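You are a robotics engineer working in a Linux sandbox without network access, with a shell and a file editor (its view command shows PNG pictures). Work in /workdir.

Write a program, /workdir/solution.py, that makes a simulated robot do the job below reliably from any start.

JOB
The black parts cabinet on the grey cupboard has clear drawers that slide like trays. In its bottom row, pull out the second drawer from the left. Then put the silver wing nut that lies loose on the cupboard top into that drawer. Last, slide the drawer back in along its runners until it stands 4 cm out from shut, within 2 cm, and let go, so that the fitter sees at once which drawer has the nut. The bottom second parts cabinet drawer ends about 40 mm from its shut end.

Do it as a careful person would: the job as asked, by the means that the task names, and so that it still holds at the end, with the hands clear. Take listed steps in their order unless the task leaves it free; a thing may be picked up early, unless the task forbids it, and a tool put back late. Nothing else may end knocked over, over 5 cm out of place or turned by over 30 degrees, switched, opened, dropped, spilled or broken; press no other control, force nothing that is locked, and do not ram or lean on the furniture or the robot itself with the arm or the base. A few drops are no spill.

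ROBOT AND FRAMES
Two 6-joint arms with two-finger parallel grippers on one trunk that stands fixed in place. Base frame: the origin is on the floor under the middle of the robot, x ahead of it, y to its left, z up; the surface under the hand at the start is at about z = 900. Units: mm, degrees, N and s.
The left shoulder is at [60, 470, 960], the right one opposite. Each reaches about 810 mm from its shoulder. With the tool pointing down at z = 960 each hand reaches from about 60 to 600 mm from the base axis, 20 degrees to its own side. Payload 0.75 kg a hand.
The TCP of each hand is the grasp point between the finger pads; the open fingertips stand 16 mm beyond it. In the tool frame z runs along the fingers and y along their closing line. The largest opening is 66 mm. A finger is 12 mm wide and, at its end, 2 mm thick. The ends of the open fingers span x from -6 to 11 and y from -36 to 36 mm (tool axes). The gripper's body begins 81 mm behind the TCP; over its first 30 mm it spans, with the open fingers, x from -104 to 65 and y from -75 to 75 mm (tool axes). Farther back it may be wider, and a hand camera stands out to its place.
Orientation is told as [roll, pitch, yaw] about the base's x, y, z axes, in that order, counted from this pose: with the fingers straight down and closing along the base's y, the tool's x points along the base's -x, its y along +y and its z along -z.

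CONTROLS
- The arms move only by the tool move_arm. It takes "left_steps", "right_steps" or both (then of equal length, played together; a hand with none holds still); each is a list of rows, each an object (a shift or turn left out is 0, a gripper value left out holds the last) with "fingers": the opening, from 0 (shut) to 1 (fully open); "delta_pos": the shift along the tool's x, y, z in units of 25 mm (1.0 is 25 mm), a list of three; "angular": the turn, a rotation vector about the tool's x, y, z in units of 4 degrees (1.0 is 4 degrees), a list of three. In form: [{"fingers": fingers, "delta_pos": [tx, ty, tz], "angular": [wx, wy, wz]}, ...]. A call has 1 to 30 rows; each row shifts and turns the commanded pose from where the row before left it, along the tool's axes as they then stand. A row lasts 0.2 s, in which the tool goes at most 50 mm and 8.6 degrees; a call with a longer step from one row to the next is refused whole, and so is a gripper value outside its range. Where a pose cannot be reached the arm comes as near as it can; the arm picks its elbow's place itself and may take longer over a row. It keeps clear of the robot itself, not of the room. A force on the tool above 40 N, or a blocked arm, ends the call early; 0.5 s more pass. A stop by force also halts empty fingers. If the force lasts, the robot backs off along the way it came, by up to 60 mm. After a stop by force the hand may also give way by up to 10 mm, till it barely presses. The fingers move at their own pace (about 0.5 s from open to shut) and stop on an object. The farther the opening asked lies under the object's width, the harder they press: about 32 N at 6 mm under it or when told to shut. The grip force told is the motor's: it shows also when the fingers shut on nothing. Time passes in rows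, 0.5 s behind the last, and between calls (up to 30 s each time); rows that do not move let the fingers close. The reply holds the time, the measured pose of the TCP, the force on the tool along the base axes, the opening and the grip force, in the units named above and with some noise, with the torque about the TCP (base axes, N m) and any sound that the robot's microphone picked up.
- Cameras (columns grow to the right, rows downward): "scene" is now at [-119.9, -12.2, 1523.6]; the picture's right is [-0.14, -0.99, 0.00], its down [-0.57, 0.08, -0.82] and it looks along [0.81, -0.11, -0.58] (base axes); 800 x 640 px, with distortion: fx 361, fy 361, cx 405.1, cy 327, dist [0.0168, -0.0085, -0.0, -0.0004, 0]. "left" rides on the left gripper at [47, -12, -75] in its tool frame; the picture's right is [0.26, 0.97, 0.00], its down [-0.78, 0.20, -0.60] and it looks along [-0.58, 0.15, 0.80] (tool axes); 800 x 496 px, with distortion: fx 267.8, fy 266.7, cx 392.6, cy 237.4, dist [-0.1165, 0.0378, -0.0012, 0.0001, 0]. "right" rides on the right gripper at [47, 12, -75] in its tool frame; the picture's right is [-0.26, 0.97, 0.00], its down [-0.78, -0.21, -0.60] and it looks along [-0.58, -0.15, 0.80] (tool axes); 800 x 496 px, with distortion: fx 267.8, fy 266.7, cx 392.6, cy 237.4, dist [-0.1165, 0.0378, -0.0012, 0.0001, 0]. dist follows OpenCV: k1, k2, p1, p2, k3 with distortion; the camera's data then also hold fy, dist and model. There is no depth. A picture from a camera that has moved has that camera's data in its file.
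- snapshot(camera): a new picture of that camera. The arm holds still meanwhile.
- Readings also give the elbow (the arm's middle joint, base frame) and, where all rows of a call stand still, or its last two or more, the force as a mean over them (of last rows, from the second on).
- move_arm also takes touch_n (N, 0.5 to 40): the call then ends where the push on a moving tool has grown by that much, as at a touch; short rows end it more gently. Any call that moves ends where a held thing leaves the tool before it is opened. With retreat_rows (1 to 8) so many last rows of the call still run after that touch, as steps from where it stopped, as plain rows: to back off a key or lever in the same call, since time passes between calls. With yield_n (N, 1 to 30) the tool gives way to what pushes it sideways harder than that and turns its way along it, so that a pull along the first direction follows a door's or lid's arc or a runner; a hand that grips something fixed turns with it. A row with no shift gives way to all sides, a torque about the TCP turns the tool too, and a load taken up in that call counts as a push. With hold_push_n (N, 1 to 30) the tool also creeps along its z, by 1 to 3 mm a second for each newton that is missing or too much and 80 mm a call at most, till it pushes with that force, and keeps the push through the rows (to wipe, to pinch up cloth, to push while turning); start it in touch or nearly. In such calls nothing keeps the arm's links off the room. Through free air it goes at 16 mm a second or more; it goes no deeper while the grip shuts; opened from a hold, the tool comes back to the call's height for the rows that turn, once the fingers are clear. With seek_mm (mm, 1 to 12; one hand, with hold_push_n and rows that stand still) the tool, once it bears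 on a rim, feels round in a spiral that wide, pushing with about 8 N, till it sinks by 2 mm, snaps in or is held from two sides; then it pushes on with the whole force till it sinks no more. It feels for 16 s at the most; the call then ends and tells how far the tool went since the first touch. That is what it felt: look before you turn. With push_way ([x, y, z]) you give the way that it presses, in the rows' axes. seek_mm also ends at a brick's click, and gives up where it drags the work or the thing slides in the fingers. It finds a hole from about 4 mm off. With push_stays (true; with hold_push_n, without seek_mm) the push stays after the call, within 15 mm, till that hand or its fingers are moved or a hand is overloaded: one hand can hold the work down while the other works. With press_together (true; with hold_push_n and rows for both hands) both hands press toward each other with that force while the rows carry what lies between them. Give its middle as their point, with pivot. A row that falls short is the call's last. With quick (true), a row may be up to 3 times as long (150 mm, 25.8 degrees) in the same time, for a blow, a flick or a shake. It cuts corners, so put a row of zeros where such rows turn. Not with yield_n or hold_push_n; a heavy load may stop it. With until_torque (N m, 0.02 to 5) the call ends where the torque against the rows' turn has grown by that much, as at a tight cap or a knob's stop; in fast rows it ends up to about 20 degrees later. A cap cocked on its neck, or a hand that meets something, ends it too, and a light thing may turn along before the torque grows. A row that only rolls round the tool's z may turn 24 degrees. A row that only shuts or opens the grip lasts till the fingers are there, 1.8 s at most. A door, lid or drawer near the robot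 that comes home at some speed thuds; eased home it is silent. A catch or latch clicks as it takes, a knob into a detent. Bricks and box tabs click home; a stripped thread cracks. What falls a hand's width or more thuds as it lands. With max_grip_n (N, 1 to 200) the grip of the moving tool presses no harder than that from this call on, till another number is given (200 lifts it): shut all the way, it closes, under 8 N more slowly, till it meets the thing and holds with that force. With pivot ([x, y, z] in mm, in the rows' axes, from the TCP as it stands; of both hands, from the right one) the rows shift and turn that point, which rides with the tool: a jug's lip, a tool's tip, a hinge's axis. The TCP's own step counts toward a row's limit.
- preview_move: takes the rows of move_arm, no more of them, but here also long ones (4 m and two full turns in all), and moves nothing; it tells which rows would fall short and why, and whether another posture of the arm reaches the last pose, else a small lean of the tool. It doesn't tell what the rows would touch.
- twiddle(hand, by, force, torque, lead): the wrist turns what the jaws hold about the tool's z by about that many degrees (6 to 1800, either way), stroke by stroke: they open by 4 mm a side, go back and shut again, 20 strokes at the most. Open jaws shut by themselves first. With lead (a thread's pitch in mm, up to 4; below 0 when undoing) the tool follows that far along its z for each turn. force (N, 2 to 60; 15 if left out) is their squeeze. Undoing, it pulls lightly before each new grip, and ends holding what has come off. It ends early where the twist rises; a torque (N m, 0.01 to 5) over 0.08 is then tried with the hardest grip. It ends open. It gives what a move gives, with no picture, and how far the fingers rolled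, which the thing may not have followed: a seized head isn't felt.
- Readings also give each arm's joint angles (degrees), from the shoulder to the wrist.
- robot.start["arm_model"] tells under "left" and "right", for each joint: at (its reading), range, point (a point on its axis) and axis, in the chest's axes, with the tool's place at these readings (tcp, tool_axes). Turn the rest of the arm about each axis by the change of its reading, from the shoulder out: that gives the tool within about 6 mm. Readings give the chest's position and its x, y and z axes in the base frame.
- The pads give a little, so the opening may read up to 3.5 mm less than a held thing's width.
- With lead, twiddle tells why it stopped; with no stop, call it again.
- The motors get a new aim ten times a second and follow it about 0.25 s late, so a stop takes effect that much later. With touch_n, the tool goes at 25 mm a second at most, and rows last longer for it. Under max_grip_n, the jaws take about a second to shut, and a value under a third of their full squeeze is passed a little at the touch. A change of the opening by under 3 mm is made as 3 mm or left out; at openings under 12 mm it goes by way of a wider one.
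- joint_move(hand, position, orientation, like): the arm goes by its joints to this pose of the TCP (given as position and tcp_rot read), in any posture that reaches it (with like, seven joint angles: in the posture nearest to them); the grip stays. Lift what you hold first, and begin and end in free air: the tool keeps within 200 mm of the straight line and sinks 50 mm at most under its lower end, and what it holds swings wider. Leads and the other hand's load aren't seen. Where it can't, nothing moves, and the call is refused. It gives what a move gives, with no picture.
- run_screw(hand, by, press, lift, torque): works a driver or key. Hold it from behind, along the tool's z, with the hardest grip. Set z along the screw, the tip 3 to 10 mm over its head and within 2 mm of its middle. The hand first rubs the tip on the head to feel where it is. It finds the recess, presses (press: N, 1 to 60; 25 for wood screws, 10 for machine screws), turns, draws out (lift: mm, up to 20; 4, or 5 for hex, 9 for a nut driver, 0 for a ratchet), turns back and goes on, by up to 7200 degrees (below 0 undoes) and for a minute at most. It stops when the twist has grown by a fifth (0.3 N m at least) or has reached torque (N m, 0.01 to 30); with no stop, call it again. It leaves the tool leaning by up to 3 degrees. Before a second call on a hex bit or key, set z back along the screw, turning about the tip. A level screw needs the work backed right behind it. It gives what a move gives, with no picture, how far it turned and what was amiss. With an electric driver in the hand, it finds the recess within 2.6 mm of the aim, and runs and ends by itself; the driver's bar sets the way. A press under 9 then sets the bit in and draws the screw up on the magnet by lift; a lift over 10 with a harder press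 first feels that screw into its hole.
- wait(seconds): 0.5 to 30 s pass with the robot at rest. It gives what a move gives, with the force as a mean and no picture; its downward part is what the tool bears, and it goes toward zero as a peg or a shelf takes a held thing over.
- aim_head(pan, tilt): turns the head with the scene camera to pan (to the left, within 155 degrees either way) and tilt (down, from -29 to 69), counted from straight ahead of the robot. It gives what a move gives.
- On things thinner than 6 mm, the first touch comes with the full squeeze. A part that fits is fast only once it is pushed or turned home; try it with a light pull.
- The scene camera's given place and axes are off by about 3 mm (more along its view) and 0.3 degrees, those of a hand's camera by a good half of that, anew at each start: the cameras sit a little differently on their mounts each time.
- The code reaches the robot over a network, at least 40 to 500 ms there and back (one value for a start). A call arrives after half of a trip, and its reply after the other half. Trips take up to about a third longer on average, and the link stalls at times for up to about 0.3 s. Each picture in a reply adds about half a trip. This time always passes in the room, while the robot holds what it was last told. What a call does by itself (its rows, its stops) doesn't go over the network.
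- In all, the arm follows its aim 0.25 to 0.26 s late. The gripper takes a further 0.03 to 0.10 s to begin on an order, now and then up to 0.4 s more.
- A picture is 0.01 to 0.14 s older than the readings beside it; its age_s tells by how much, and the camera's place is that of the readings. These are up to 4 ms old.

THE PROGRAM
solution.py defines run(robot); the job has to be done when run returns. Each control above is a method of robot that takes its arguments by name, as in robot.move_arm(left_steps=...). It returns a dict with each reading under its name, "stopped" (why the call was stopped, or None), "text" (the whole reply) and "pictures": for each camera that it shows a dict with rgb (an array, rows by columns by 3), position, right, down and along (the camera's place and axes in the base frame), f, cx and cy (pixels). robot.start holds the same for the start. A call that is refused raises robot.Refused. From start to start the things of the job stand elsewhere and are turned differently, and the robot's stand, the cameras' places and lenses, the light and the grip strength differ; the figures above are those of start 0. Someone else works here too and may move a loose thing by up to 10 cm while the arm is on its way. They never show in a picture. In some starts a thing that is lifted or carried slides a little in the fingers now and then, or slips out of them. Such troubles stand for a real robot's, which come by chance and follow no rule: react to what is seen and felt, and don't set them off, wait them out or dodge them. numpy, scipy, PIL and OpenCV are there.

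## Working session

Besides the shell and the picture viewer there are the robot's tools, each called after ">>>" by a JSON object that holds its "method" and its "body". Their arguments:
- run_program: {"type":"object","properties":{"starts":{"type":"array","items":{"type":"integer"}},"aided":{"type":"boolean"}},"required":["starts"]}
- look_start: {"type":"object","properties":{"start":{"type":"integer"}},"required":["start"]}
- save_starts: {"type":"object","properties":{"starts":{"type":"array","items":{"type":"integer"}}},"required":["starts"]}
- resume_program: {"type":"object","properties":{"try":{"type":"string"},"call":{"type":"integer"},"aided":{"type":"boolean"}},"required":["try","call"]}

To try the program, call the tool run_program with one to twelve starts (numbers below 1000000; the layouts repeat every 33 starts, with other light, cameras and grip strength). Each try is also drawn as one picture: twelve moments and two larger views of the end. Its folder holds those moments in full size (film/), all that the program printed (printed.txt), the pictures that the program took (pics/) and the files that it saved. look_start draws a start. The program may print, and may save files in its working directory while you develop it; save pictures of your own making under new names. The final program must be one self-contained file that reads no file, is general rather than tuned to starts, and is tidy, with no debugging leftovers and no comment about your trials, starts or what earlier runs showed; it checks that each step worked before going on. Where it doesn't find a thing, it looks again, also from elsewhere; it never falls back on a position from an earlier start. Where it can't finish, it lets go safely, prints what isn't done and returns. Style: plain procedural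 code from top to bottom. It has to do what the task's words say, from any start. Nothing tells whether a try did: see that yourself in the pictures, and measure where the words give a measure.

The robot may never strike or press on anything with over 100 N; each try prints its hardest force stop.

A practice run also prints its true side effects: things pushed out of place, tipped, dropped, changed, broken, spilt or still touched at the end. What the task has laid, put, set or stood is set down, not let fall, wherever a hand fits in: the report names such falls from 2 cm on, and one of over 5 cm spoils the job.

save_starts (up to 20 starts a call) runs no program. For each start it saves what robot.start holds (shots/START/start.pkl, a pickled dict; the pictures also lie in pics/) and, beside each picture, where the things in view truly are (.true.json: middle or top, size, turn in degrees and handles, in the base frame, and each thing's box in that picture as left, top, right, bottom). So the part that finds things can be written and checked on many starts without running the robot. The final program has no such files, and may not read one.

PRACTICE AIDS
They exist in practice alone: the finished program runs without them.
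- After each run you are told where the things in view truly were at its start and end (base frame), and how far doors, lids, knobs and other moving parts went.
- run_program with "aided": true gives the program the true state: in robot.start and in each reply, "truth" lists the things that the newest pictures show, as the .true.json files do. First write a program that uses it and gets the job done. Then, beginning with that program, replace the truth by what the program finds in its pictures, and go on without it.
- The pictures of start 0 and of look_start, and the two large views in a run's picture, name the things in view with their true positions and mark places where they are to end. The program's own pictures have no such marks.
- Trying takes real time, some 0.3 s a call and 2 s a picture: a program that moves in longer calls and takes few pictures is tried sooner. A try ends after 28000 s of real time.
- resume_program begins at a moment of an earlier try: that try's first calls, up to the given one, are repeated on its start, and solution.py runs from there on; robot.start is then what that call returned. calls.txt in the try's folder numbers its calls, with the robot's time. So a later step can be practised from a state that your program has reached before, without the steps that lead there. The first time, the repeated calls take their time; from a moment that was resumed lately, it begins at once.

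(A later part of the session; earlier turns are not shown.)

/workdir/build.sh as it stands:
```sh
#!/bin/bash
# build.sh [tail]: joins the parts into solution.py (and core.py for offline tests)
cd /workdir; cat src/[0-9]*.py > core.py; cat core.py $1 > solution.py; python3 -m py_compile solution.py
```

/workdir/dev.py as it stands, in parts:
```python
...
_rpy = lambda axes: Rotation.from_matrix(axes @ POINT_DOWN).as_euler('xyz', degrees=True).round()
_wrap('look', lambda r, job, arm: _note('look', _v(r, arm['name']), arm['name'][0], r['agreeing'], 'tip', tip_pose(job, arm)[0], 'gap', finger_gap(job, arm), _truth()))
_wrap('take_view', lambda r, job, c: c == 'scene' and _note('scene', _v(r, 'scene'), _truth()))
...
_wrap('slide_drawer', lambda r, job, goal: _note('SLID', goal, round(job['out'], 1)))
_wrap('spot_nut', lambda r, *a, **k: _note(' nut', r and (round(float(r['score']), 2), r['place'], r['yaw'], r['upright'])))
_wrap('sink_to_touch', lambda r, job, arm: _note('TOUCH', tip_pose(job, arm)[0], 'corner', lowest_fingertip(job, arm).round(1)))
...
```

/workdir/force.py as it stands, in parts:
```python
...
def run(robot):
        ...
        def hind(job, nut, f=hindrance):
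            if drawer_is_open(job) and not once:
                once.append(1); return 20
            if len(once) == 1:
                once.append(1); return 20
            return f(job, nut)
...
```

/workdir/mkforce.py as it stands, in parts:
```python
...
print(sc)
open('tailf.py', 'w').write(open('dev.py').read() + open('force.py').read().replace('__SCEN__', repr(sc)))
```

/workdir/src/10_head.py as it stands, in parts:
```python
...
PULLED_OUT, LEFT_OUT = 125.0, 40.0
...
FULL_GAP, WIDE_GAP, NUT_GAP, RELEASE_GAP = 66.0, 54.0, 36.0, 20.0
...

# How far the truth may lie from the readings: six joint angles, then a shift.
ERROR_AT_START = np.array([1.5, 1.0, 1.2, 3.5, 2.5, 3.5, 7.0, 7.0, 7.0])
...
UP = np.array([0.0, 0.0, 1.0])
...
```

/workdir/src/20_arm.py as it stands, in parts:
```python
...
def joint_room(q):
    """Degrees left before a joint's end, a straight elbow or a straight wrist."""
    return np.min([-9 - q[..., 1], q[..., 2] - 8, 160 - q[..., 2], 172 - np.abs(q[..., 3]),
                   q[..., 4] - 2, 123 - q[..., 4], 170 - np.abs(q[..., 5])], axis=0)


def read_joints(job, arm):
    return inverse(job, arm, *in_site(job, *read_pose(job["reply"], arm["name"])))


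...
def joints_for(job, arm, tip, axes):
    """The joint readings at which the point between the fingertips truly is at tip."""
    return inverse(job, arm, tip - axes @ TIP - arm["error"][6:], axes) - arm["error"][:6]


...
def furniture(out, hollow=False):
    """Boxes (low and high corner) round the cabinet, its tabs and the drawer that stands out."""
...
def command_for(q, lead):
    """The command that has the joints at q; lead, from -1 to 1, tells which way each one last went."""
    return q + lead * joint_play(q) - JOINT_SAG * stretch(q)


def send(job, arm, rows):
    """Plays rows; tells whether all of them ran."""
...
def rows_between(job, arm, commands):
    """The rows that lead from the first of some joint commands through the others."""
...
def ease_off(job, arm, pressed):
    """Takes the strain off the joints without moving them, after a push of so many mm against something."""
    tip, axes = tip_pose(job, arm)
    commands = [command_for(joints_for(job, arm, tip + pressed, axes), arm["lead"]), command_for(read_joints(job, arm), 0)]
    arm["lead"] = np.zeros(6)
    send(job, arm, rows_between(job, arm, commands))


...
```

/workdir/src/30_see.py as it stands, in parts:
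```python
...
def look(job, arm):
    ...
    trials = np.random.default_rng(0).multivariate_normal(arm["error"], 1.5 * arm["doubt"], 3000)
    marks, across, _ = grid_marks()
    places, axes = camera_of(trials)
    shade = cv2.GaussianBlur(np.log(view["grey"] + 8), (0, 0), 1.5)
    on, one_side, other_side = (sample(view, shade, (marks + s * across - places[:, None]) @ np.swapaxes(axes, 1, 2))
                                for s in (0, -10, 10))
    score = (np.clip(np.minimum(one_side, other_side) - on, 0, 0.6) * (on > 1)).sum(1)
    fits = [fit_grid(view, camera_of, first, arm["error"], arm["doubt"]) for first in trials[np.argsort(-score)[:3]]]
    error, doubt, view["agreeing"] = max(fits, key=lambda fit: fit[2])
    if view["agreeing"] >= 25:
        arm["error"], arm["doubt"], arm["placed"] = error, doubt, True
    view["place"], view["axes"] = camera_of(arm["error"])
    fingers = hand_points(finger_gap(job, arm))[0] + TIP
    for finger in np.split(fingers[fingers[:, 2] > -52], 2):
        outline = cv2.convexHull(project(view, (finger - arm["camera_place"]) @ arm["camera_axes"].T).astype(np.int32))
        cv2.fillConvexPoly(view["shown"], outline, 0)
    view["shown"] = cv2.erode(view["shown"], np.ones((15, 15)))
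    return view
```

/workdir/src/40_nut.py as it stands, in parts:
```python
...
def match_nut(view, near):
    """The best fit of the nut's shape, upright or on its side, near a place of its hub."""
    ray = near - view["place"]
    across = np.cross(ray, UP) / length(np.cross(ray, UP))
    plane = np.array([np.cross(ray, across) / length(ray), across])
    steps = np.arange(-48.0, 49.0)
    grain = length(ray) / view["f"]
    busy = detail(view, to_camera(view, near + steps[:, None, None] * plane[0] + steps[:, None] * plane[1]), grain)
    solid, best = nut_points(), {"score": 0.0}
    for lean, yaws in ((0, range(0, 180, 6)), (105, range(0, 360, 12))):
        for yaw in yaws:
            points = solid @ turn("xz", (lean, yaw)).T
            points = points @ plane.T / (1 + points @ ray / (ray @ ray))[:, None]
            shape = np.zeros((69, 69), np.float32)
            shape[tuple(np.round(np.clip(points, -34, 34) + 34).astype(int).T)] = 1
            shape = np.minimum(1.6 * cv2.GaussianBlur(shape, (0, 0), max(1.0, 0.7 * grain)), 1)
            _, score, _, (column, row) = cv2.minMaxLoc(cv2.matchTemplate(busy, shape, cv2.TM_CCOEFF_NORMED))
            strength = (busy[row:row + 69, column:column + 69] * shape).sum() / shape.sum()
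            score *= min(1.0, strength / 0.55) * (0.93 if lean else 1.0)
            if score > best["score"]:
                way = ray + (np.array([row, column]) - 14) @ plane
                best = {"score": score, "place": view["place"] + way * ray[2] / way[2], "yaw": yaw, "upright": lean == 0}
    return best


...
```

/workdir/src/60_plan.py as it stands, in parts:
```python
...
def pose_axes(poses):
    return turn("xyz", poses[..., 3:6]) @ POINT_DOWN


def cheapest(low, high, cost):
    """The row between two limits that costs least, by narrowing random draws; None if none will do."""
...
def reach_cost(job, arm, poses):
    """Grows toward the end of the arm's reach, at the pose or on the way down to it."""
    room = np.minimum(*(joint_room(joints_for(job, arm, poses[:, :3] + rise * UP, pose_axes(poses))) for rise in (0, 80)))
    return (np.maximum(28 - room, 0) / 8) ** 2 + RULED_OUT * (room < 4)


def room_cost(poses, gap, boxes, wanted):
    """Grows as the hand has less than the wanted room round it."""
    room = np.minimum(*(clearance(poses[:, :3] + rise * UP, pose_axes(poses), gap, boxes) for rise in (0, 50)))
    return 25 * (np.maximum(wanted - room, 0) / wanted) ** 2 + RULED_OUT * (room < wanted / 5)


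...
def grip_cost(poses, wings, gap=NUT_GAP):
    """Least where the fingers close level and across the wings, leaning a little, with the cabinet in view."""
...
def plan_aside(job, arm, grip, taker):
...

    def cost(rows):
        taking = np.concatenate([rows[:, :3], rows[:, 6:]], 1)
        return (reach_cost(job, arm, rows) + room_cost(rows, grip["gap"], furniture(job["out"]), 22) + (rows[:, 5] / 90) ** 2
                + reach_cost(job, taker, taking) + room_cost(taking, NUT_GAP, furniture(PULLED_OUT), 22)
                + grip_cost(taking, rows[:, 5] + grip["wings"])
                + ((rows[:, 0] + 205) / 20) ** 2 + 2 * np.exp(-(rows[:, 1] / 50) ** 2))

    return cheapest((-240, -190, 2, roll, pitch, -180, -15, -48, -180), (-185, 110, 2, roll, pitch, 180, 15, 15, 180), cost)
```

```bash
cd /workdir && grep -v "nudge\|sink\|   move" runs/013_start2/notes.txt | cut -c1-170 | head -75
```

```text
[8] scene 0  Tout 0.0 Tnut [347. -79. 910.] y-163.0 t0
[8] CABINET [562.7  76.4 899.8] 0.04
[14] scene 1  Tout 0.0 Tnut [-215.7 -155.4   10.2] y-163.0 t0
[14]  nut (0.85, array([-220.7, -148.5,    5. ]), 18, True)
[22]  travel 7 r [-210. -150.  150.] [  0. -45.  27.] miss [ 3.3 -3.3 -2.9] q [ 64. -77.  87. -36.  47.  54.]
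[22] look 2 r 139 tip [-218.9 -133.4  153.9] gap 66.0  Tout 0.0 Tnut [-215.7 -155.4   10.2] y-163.0 t0
[26]  travel 9 r [-160.  -80.  180.] [  5. -41.  18.] miss [-2.1  0.4 -0.6] q [ 58. -59.  55. -20.  62.  43.]
[26] look 3 r 117 tip [-160.5  -79.2  179.7] gap 66.0  Tout 0.0 Tnut [-215.7 -155.4   10.2] y-163.0 t0
[26]  nut None
[30]  travel 11 r [-265.  -80.  180.] [  3. -35.  11.] miss [-0.5  3.  -3.4] q [ 71. -62.  57. -24.  76.  61.]
[30] look 4 r 127 tip [-266.1  -76.2  175.2] gap 66.0  Tout 0.0 Tnut [-215.7 -155.4   10.2] y-163.0 t0
[30]  nut (0.81, array([-220.1, -145.9,    5. ]), 12, True)
[30]  hindrance 0.0
[39]  travel 13 r [-303.  -546.3  255.2] [ 0.  0. -0.] miss [-1.   0.5  4.3] q [  -5. -103.   80.    5.  114.   -5.]
[45]  travel 14 l [-210.   50.  150.] [  0. -45. -25.] miss [-1.1  3.4 -5.4] q [-61. -85.  97.  35.  45. -53.]
[45] look 5 l 122 tip [-215.3   58.6  144. ] gap 66.0  Tout 0.0 Tnut [-215.7 -155.4   10.2] y-163.0 t0
[49]  travel 16 l [-60.    0.   63.5] [  0. -58.   0.] miss [ 0.6 -2.5 -1.6] q [-56. -49.  70.  64.  51. -90.]
[49] look 6 l 78 tip [-61.4  -2.4  61.1] gap 66.0  Tout 0.0 Tnut [-215.7 -155.4   10.2] y-163.0 t0
[52] look 7 l 49 tip [-33.8  -0.7  41.9] gap 66.0  Tout 0.0 Tnut [-215.7 -155.4   10.2] y-163.0 t0
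[57]  fingers 40.0 -> 55.4 32.8 tip [-10.4  -0.7  42.8]
[62] look 8 l 69 tip [-134.3   -0.5   44.8] gap 55.4  Tout 123.8 Tnut [-215.7 -155.4   10.2] y-163.0 t0
[65]  fingers 66.0 -> 66.0 0.2 tip [-135.1   -0.3   44.8]
[67] SLID 125.0 124.3
[74]  travel 27 l [-302.4  393.7  255.2] [ 0.  0. -0.] miss [-2.1 -0.6 -0.3] q [  -0. -103.   81.   -0.  112.   -0.]
[75] scene 9  Tout 124.3 Tnut [-215.7 -155.4   10.2] y-163.0 t0
[75]  nut (0.86, array([-220.8, -148. ,    5. ]), 18, True)
[84]  travel 30 l [-70.    0.  111.5] [ -2. -35.  -7.] miss [-1.8  1.3 -4. ] q [-50. -51.  54.  25.  61. -47.]
[84] look 10 l 58 tip [-68.3   4.1 103.3] gap 66.0  Tout 124.3 Tnut [-215.7 -155.4   10.2] y-163.0 t0
[84]  nut None
[89]  travel 32 l [-125.     0.   111.5] [ -1. -29.  -4.] miss [ 0.1 -0.2 -0.8] q [-54. -54.  54.  21.  72. -53.]
[89] look 11 l 64 tip [-126.1    0.9  110.8] gap 66.0  Tout 124.3 Tnut [-215.7 -155.4   10.2] y-163.0 t0
[89]  nut None
[94]  travel 34 l [-100.    30.   111.5] [ -1. -27.  -2.] miss [ 0.3 -1.2 -0.4] q [-49. -54.  54.  19.  71. -48.]
[94] look 12 l 63 tip [-99.5  29.  111. ] gap 66.0  Tout 124.3 Tnut [-215.7 -155.4   10.2] y-163.0 t0
[94]  nut None
[102]  travel 36 l [-302.4  393.7  255.2] [ 0.  0. -0.] miss [-3.9  0.2  1.5] q [  -1. -103.   80.   -2.  113.    1.]
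[108]  travel 37 r [-160.  -80.  180.] [  5. -40.  17.] miss [ 1.2 -1.1 -4.3] q [ 58. -59.  54. -19.  63.  43.]
[108] look 13 r 105 tip [-158.2  -81.7  177.1] gap 66.0  Tout 124.3 Tnut [-215.7 -155.4   10.2] y-163.0 t0
[108]  nut None
[113]  travel 39 r [-265.  -80.  180.] [  3. -35.  10.] miss [ 1.2 -0.1 -1.2] q [ 71. -62.  57. -25.  77.  61.]
[113] look 14 r 123 tip [-264.6  -79.7  177.2] gap 66.0  Tout 124.3 Tnut [-215.7 -155.4   10.2] y-163.0 t0
[113]  nut (0.8, array([-220.1, -146.9,    5. ]), 18, True)
[113]  hindrance 0.0
[122]  travel 41 r [-220.1 -146.9   62. ] [  0. -15.  18.] miss [1.  0.4 1.5] q [ 55. -61.  71.  -4.  69.  40.]
[122] look 15 r 45 tip [-218.9 -146.2   66. ] gap 36.0  Tout 124.3 Tnut [-158.7  -74.4   10.2] y164.0 t0
[122]  nut None
[122] PICKED None
[129]  travel 43 r [-303.  -546.3  255.2] [ 0.  0. -0.] miss [0.5 1.5 0.8] q [  -4. -103.   80.    5.  113.   -5.]
[130] scene 16  Tout 124.3 Tnut [-158.7  -74.4   10.2] y164.0 t0
[130]  nut (0.82, array([-163. ,  -65.5,    5. ]), 162, True)
[139]  travel 46 l [-70.    0.  111.5] [ -2. -35.  -8.] miss [ 2.5 -0.6 -4. ] q [-49. -50.  51.  22.  63. -44.]
[139] look 17 l 62 tip [-67.   -1.5 106.9] gap 66.0  Tout 124.3 Tnut [-158.7  -74.4   10.2] y164.0 t0
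[139]  nut None
[144]  travel 48 l [-125.     0.   111.5] [ -1. -29.  -4.] miss [-1.8  0.6  0.2] q [-54. -54.  55.  22.  71. -53.]
[144] look 18 l 68 tip [-128.1    1.6  111.3] gap 66.0  Tout 124.3 Tnut [-158.7  -74.4   10.2] y164.0 t0
[144]  nut None
[148]  travel 50 l [-100.    30.   111.5] [ -1. -28.  -3.] miss [ 1.3  0.4 -0.6] q [-49. -54.  54.  19.  71. -48.]
[148] look 19 l 60 tip [-98.6  30.4 111.4] gap 66.0  Tout 124.3 Tnut [-158.7  -74.4   10.2] y164.0 t0
[148]  nut None
[156]  travel 52 l [-302.4  393.7  255.2] [ 0.  0. -0.] miss [-1.4 -0.5  1.6] q [  -1. -102.   79.   -2.  113.    1.]
[162]  travel 53 r [-160.  -80.  180.] [  5. -40.  17.] miss [ 0.9 -1.7 -0.5] q [ 58. -58.  53. -20.  64.  43.]
[162] look 20 r 105 tip [-158.6  -81.8  178.3] gap 66.0  Tout 124.3 Tnut [-158.7  -74.4   10.2] y164.0 t0
[162]  nut None
[167]  travel 55 r [-265.  -80.  180.] [  3. -35.  11.] miss [0.2 1.6 0.2] q [ 71. -62.  57. -24.  77.  60.]
[167] look 21 r 119 tip [-265.6  -78.   178.6] gap 66.0  Tout 124.3 Tnut [-158.7  -74.4   10.2] y164.0 t0
[167]  nut (0.85, array([-166.1,  -64.8,    5. ]), 162, True)
[167]  hindrance 1.8
[178]  travel 57 r [-303.  -546.3  255.2] [ 0.  0. -0.] miss [-3.4  1.1  0.5] q [  -5. -103.   81.    6.  113.   -5.]
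[185]  travel 58 l [-166.1  -64.8   62. ] [  1. -31.  -9.] miss [-0.4  2.7 -6.5] q [-62. -47.  53.  26.  67. -58.]
[185] look 22 l 42 tip [-168.3  -61.4   55.2] gap 36.0  Tout 124.3 Tnut [-158.7  -74.4   10.2] y164.0 t0
[185]  nut (0.81, array([-168.6,  -65.3,    5. ]), 162, True)
[187] look 23 l 41 tip [-165.5  -66.2   28.4] gap 36.0  Tout 124.3 Tnut [-158.7  -74.4   10.2] y164.0 t0
[187]  nut (0.85, array([-166.6,  -64.8,    5. ]), 162, True)
[200]      ease [-163.   -62.2    0.3] [-6. 12. -3.]
[200] TOUCH [-163.   -62.2    0.3] corner -3.3
```

```bash
cd /workdir && ./build.sh && awk 'length>120{print FILENAME": "FNR": "length}' src/*.py; python3 -m pyflakes solution.py 2>&1 | head; python3 - <<'EOF'
import ast,re,collections
s=open('solution.py').read(); t=ast.parse(s)
names=[]
for n in t.body:
    if isinstance(n,(ast.FunctionDef,ast.ClassDef)): names.append(n.name)
    if isinstance(n,ast.Assign):
        for x in ast.walk(n.targets[0]):
            if isinstance(x,ast.Name): names.append(x.id)
use=collections.Counter(x.id for x in ast.walk(t) if isinstance(x,ast.Name) and isinstance(x.ctx,ast.Load))
print('unused',[n for n in names if not use[n]])
for f in t.body:
    if isinstance(f,ast.FunctionDef):
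        loads={x.id for x in ast.walk(f) if isinstance(x,ast.Name) and isinstance(x.ctx,ast.Load)}
        st={x.id for x in ast.walk(f) if isinstance(x,ast.Name) and isinstance(x.ctx,ast.Store)}|{a.arg for a in f.args.args}
        u=st-loads-{'_'}
        if u: print(f.name,u)
print(re.findall(r'open\(|pickle|truth|debug|start \d',s))
print([k for k in set(re.findall(r'"([a-z_]+)"',s)) if s.count('"'+k+'"')==1])
EOF
tail -c 300 solution.py | cat -A | tail -5
```

```text
src/20_arm.py: 213: 123
src/40_nut.py: 43: 121
src/60_plan.py: 28: 122
src/60_plan.py: 82: 125
src/60_plan.py: 87: 124
python3.13: No module named pyflakes
unused ['run']
['truth', 'open(', 'open(', 'open(', 'open(', 'open(']
['xz', 'fy', 'angular', '_position', 'cx', 'down', 'rgb', 'point', '_tcp_rot', 'dist', 'delta_pos', 'y', 'cy', 'stopped', '_steps', 'fingers', 'arm_model', 'upright', 'ij', '_grasp_force', 'yz', '_ft_force', '_finger_gap', 'left', 'tcp', 'along']
    except (GiveUp, robot.Refused) as trouble:$
        print(f"Not done: {' and '.join(to_do)} ({trouble}).")$
    for arm in job["arms"]:$
        with contextlib.suppress(GiveUp, robot.Refused):$
            withdraw(job, arm)$
```

```bash
cd /workdir && python3 - <<'EOF'
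def sub(path, a, b, n=1):
    s = open(path).read(); assert s.count(a) >= 1, (path, a); open(path, 'w').write(s.replace(a, b))
sub('src/10_head.py', '# How far the truth may lie from the readings: six joint angles, then a shift.', '# How far an arm may be off from its readings: six joint angles, then a shift.')
sub('src/20_arm.py', '''    commands = [command_for(joints_for(job, arm, tip + pressed, axes), arm["lead"]), command_for(read_joints(job, arm), 0)]
    arm["lead"] = np.zeros(6)
    send(job, arm, rows_between(job, arm, commands))''', '''    strained = command_for(joints_for(job, arm, tip + pressed, axes), arm["lead"])
    arm["lead"] = np.zeros(6)
    send(job, arm, rows_between(job, arm, [strained, command_for(read_joints(job, arm), 0)]))''')
sub('src/40_nut.py', ', "yaw": yaw, "upright": lean == 0}', ', "yaw": yaw}')
sub('src/30_see.py', '''    error, doubt, view["agreeing"] = max(fits, key=lambda fit: fit[2])
    if view["agreeing"] >= 25:''', '''    error, doubt, agreeing = max(fits, key=lambda fit: fit[2])
    if agreeing >= 25:''')
sub('src/60_plan.py', '''    room = np.minimum(*(joint_room(joints_for(job, arm, poses[:, :3] + rise * UP, pose_axes(poses))) for rise in (0, 80)))
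''', '''    axes = pose_axes(poses)
    room = np.minimum(*(joint_room(joints_for(job, arm, poses[:, :3] + rise * UP, axes)) for rise in (0, 80)))
''')
sub('src/60_plan.py', '''    def cost(rows):
        taking = np.concatenate([rows[:, :3], rows[:, 6:]], 1)
        return (reach_cost(job, arm, rows) + room_cost(rows, grip["gap"], furniture(job["out"]), 22) + (rows[:, 5] / 90) ** 2
                + reach_cost(job, taker, taking) + room_cost(taking, NUT_GAP, furniture(PULLED_OUT), 22)
                + grip_cost(taking, rows[:, 5] + grip["wings"])
                + ((rows[:, 0] + 205) / 20) ** 2 + 2 * np.exp(-(rows[:, 1] / 50) ** 2))

    return cheapest((-240, -190, 2, roll, pitch, -180, -15, -48, -180), (-185, 110, 2, roll, pitch, 180, 15, 15, 180), cost)
''', '''    def cost(rows):
        """A row is the pose that sets the nut down, then the roll, pitch and yaw that take it again."""
        taking = np.concatenate([rows[:, :3], rows[:, 6:]], 1)
        return (reach_cost(job, arm, rows) + room_cost(rows, grip["gap"], furniture(job["out"]), 22)
                + reach_cost(job, taker, taking) + room_cost(taking, NUT_GAP, furniture(PULLED_OUT), 22)
                + grip_cost(taking, rows[:, 5] + grip["wings"]) + (rows[:, 5] / 90) ** 2
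                + ((rows[:, 0] + 205) / 20) ** 2 + 2 * np.exp(-(rows[:, 1] / 50) ** 2))

    return cheapest((-240, -190, 2, roll, pitch, -180, -15, -48, -180),
                    (-185, 110, 2, roll, pitch, 180, 15, 15, 180), cost)
''')
for p in ('src/50_drawer.py', 'src/70_job.py', 'force.py'):
    sub(p, 'drawer_is_open', 'is_pulled_out')
sub('dev.py', "r['agreeing'], ", "")
sub('dev.py', ", r['upright']", "")
EOF
./build.sh && awk 'length>120{print FILENAME": "FNR": "length}' solution.py; grep -n "open(\|truth" solution.py; python3 -c "import solution"; wc -l solution.py; md5sum solution.py
```

```text
1042 solution.py
37814e0eda4a2ac572cc7aca86425549  solution.py
```

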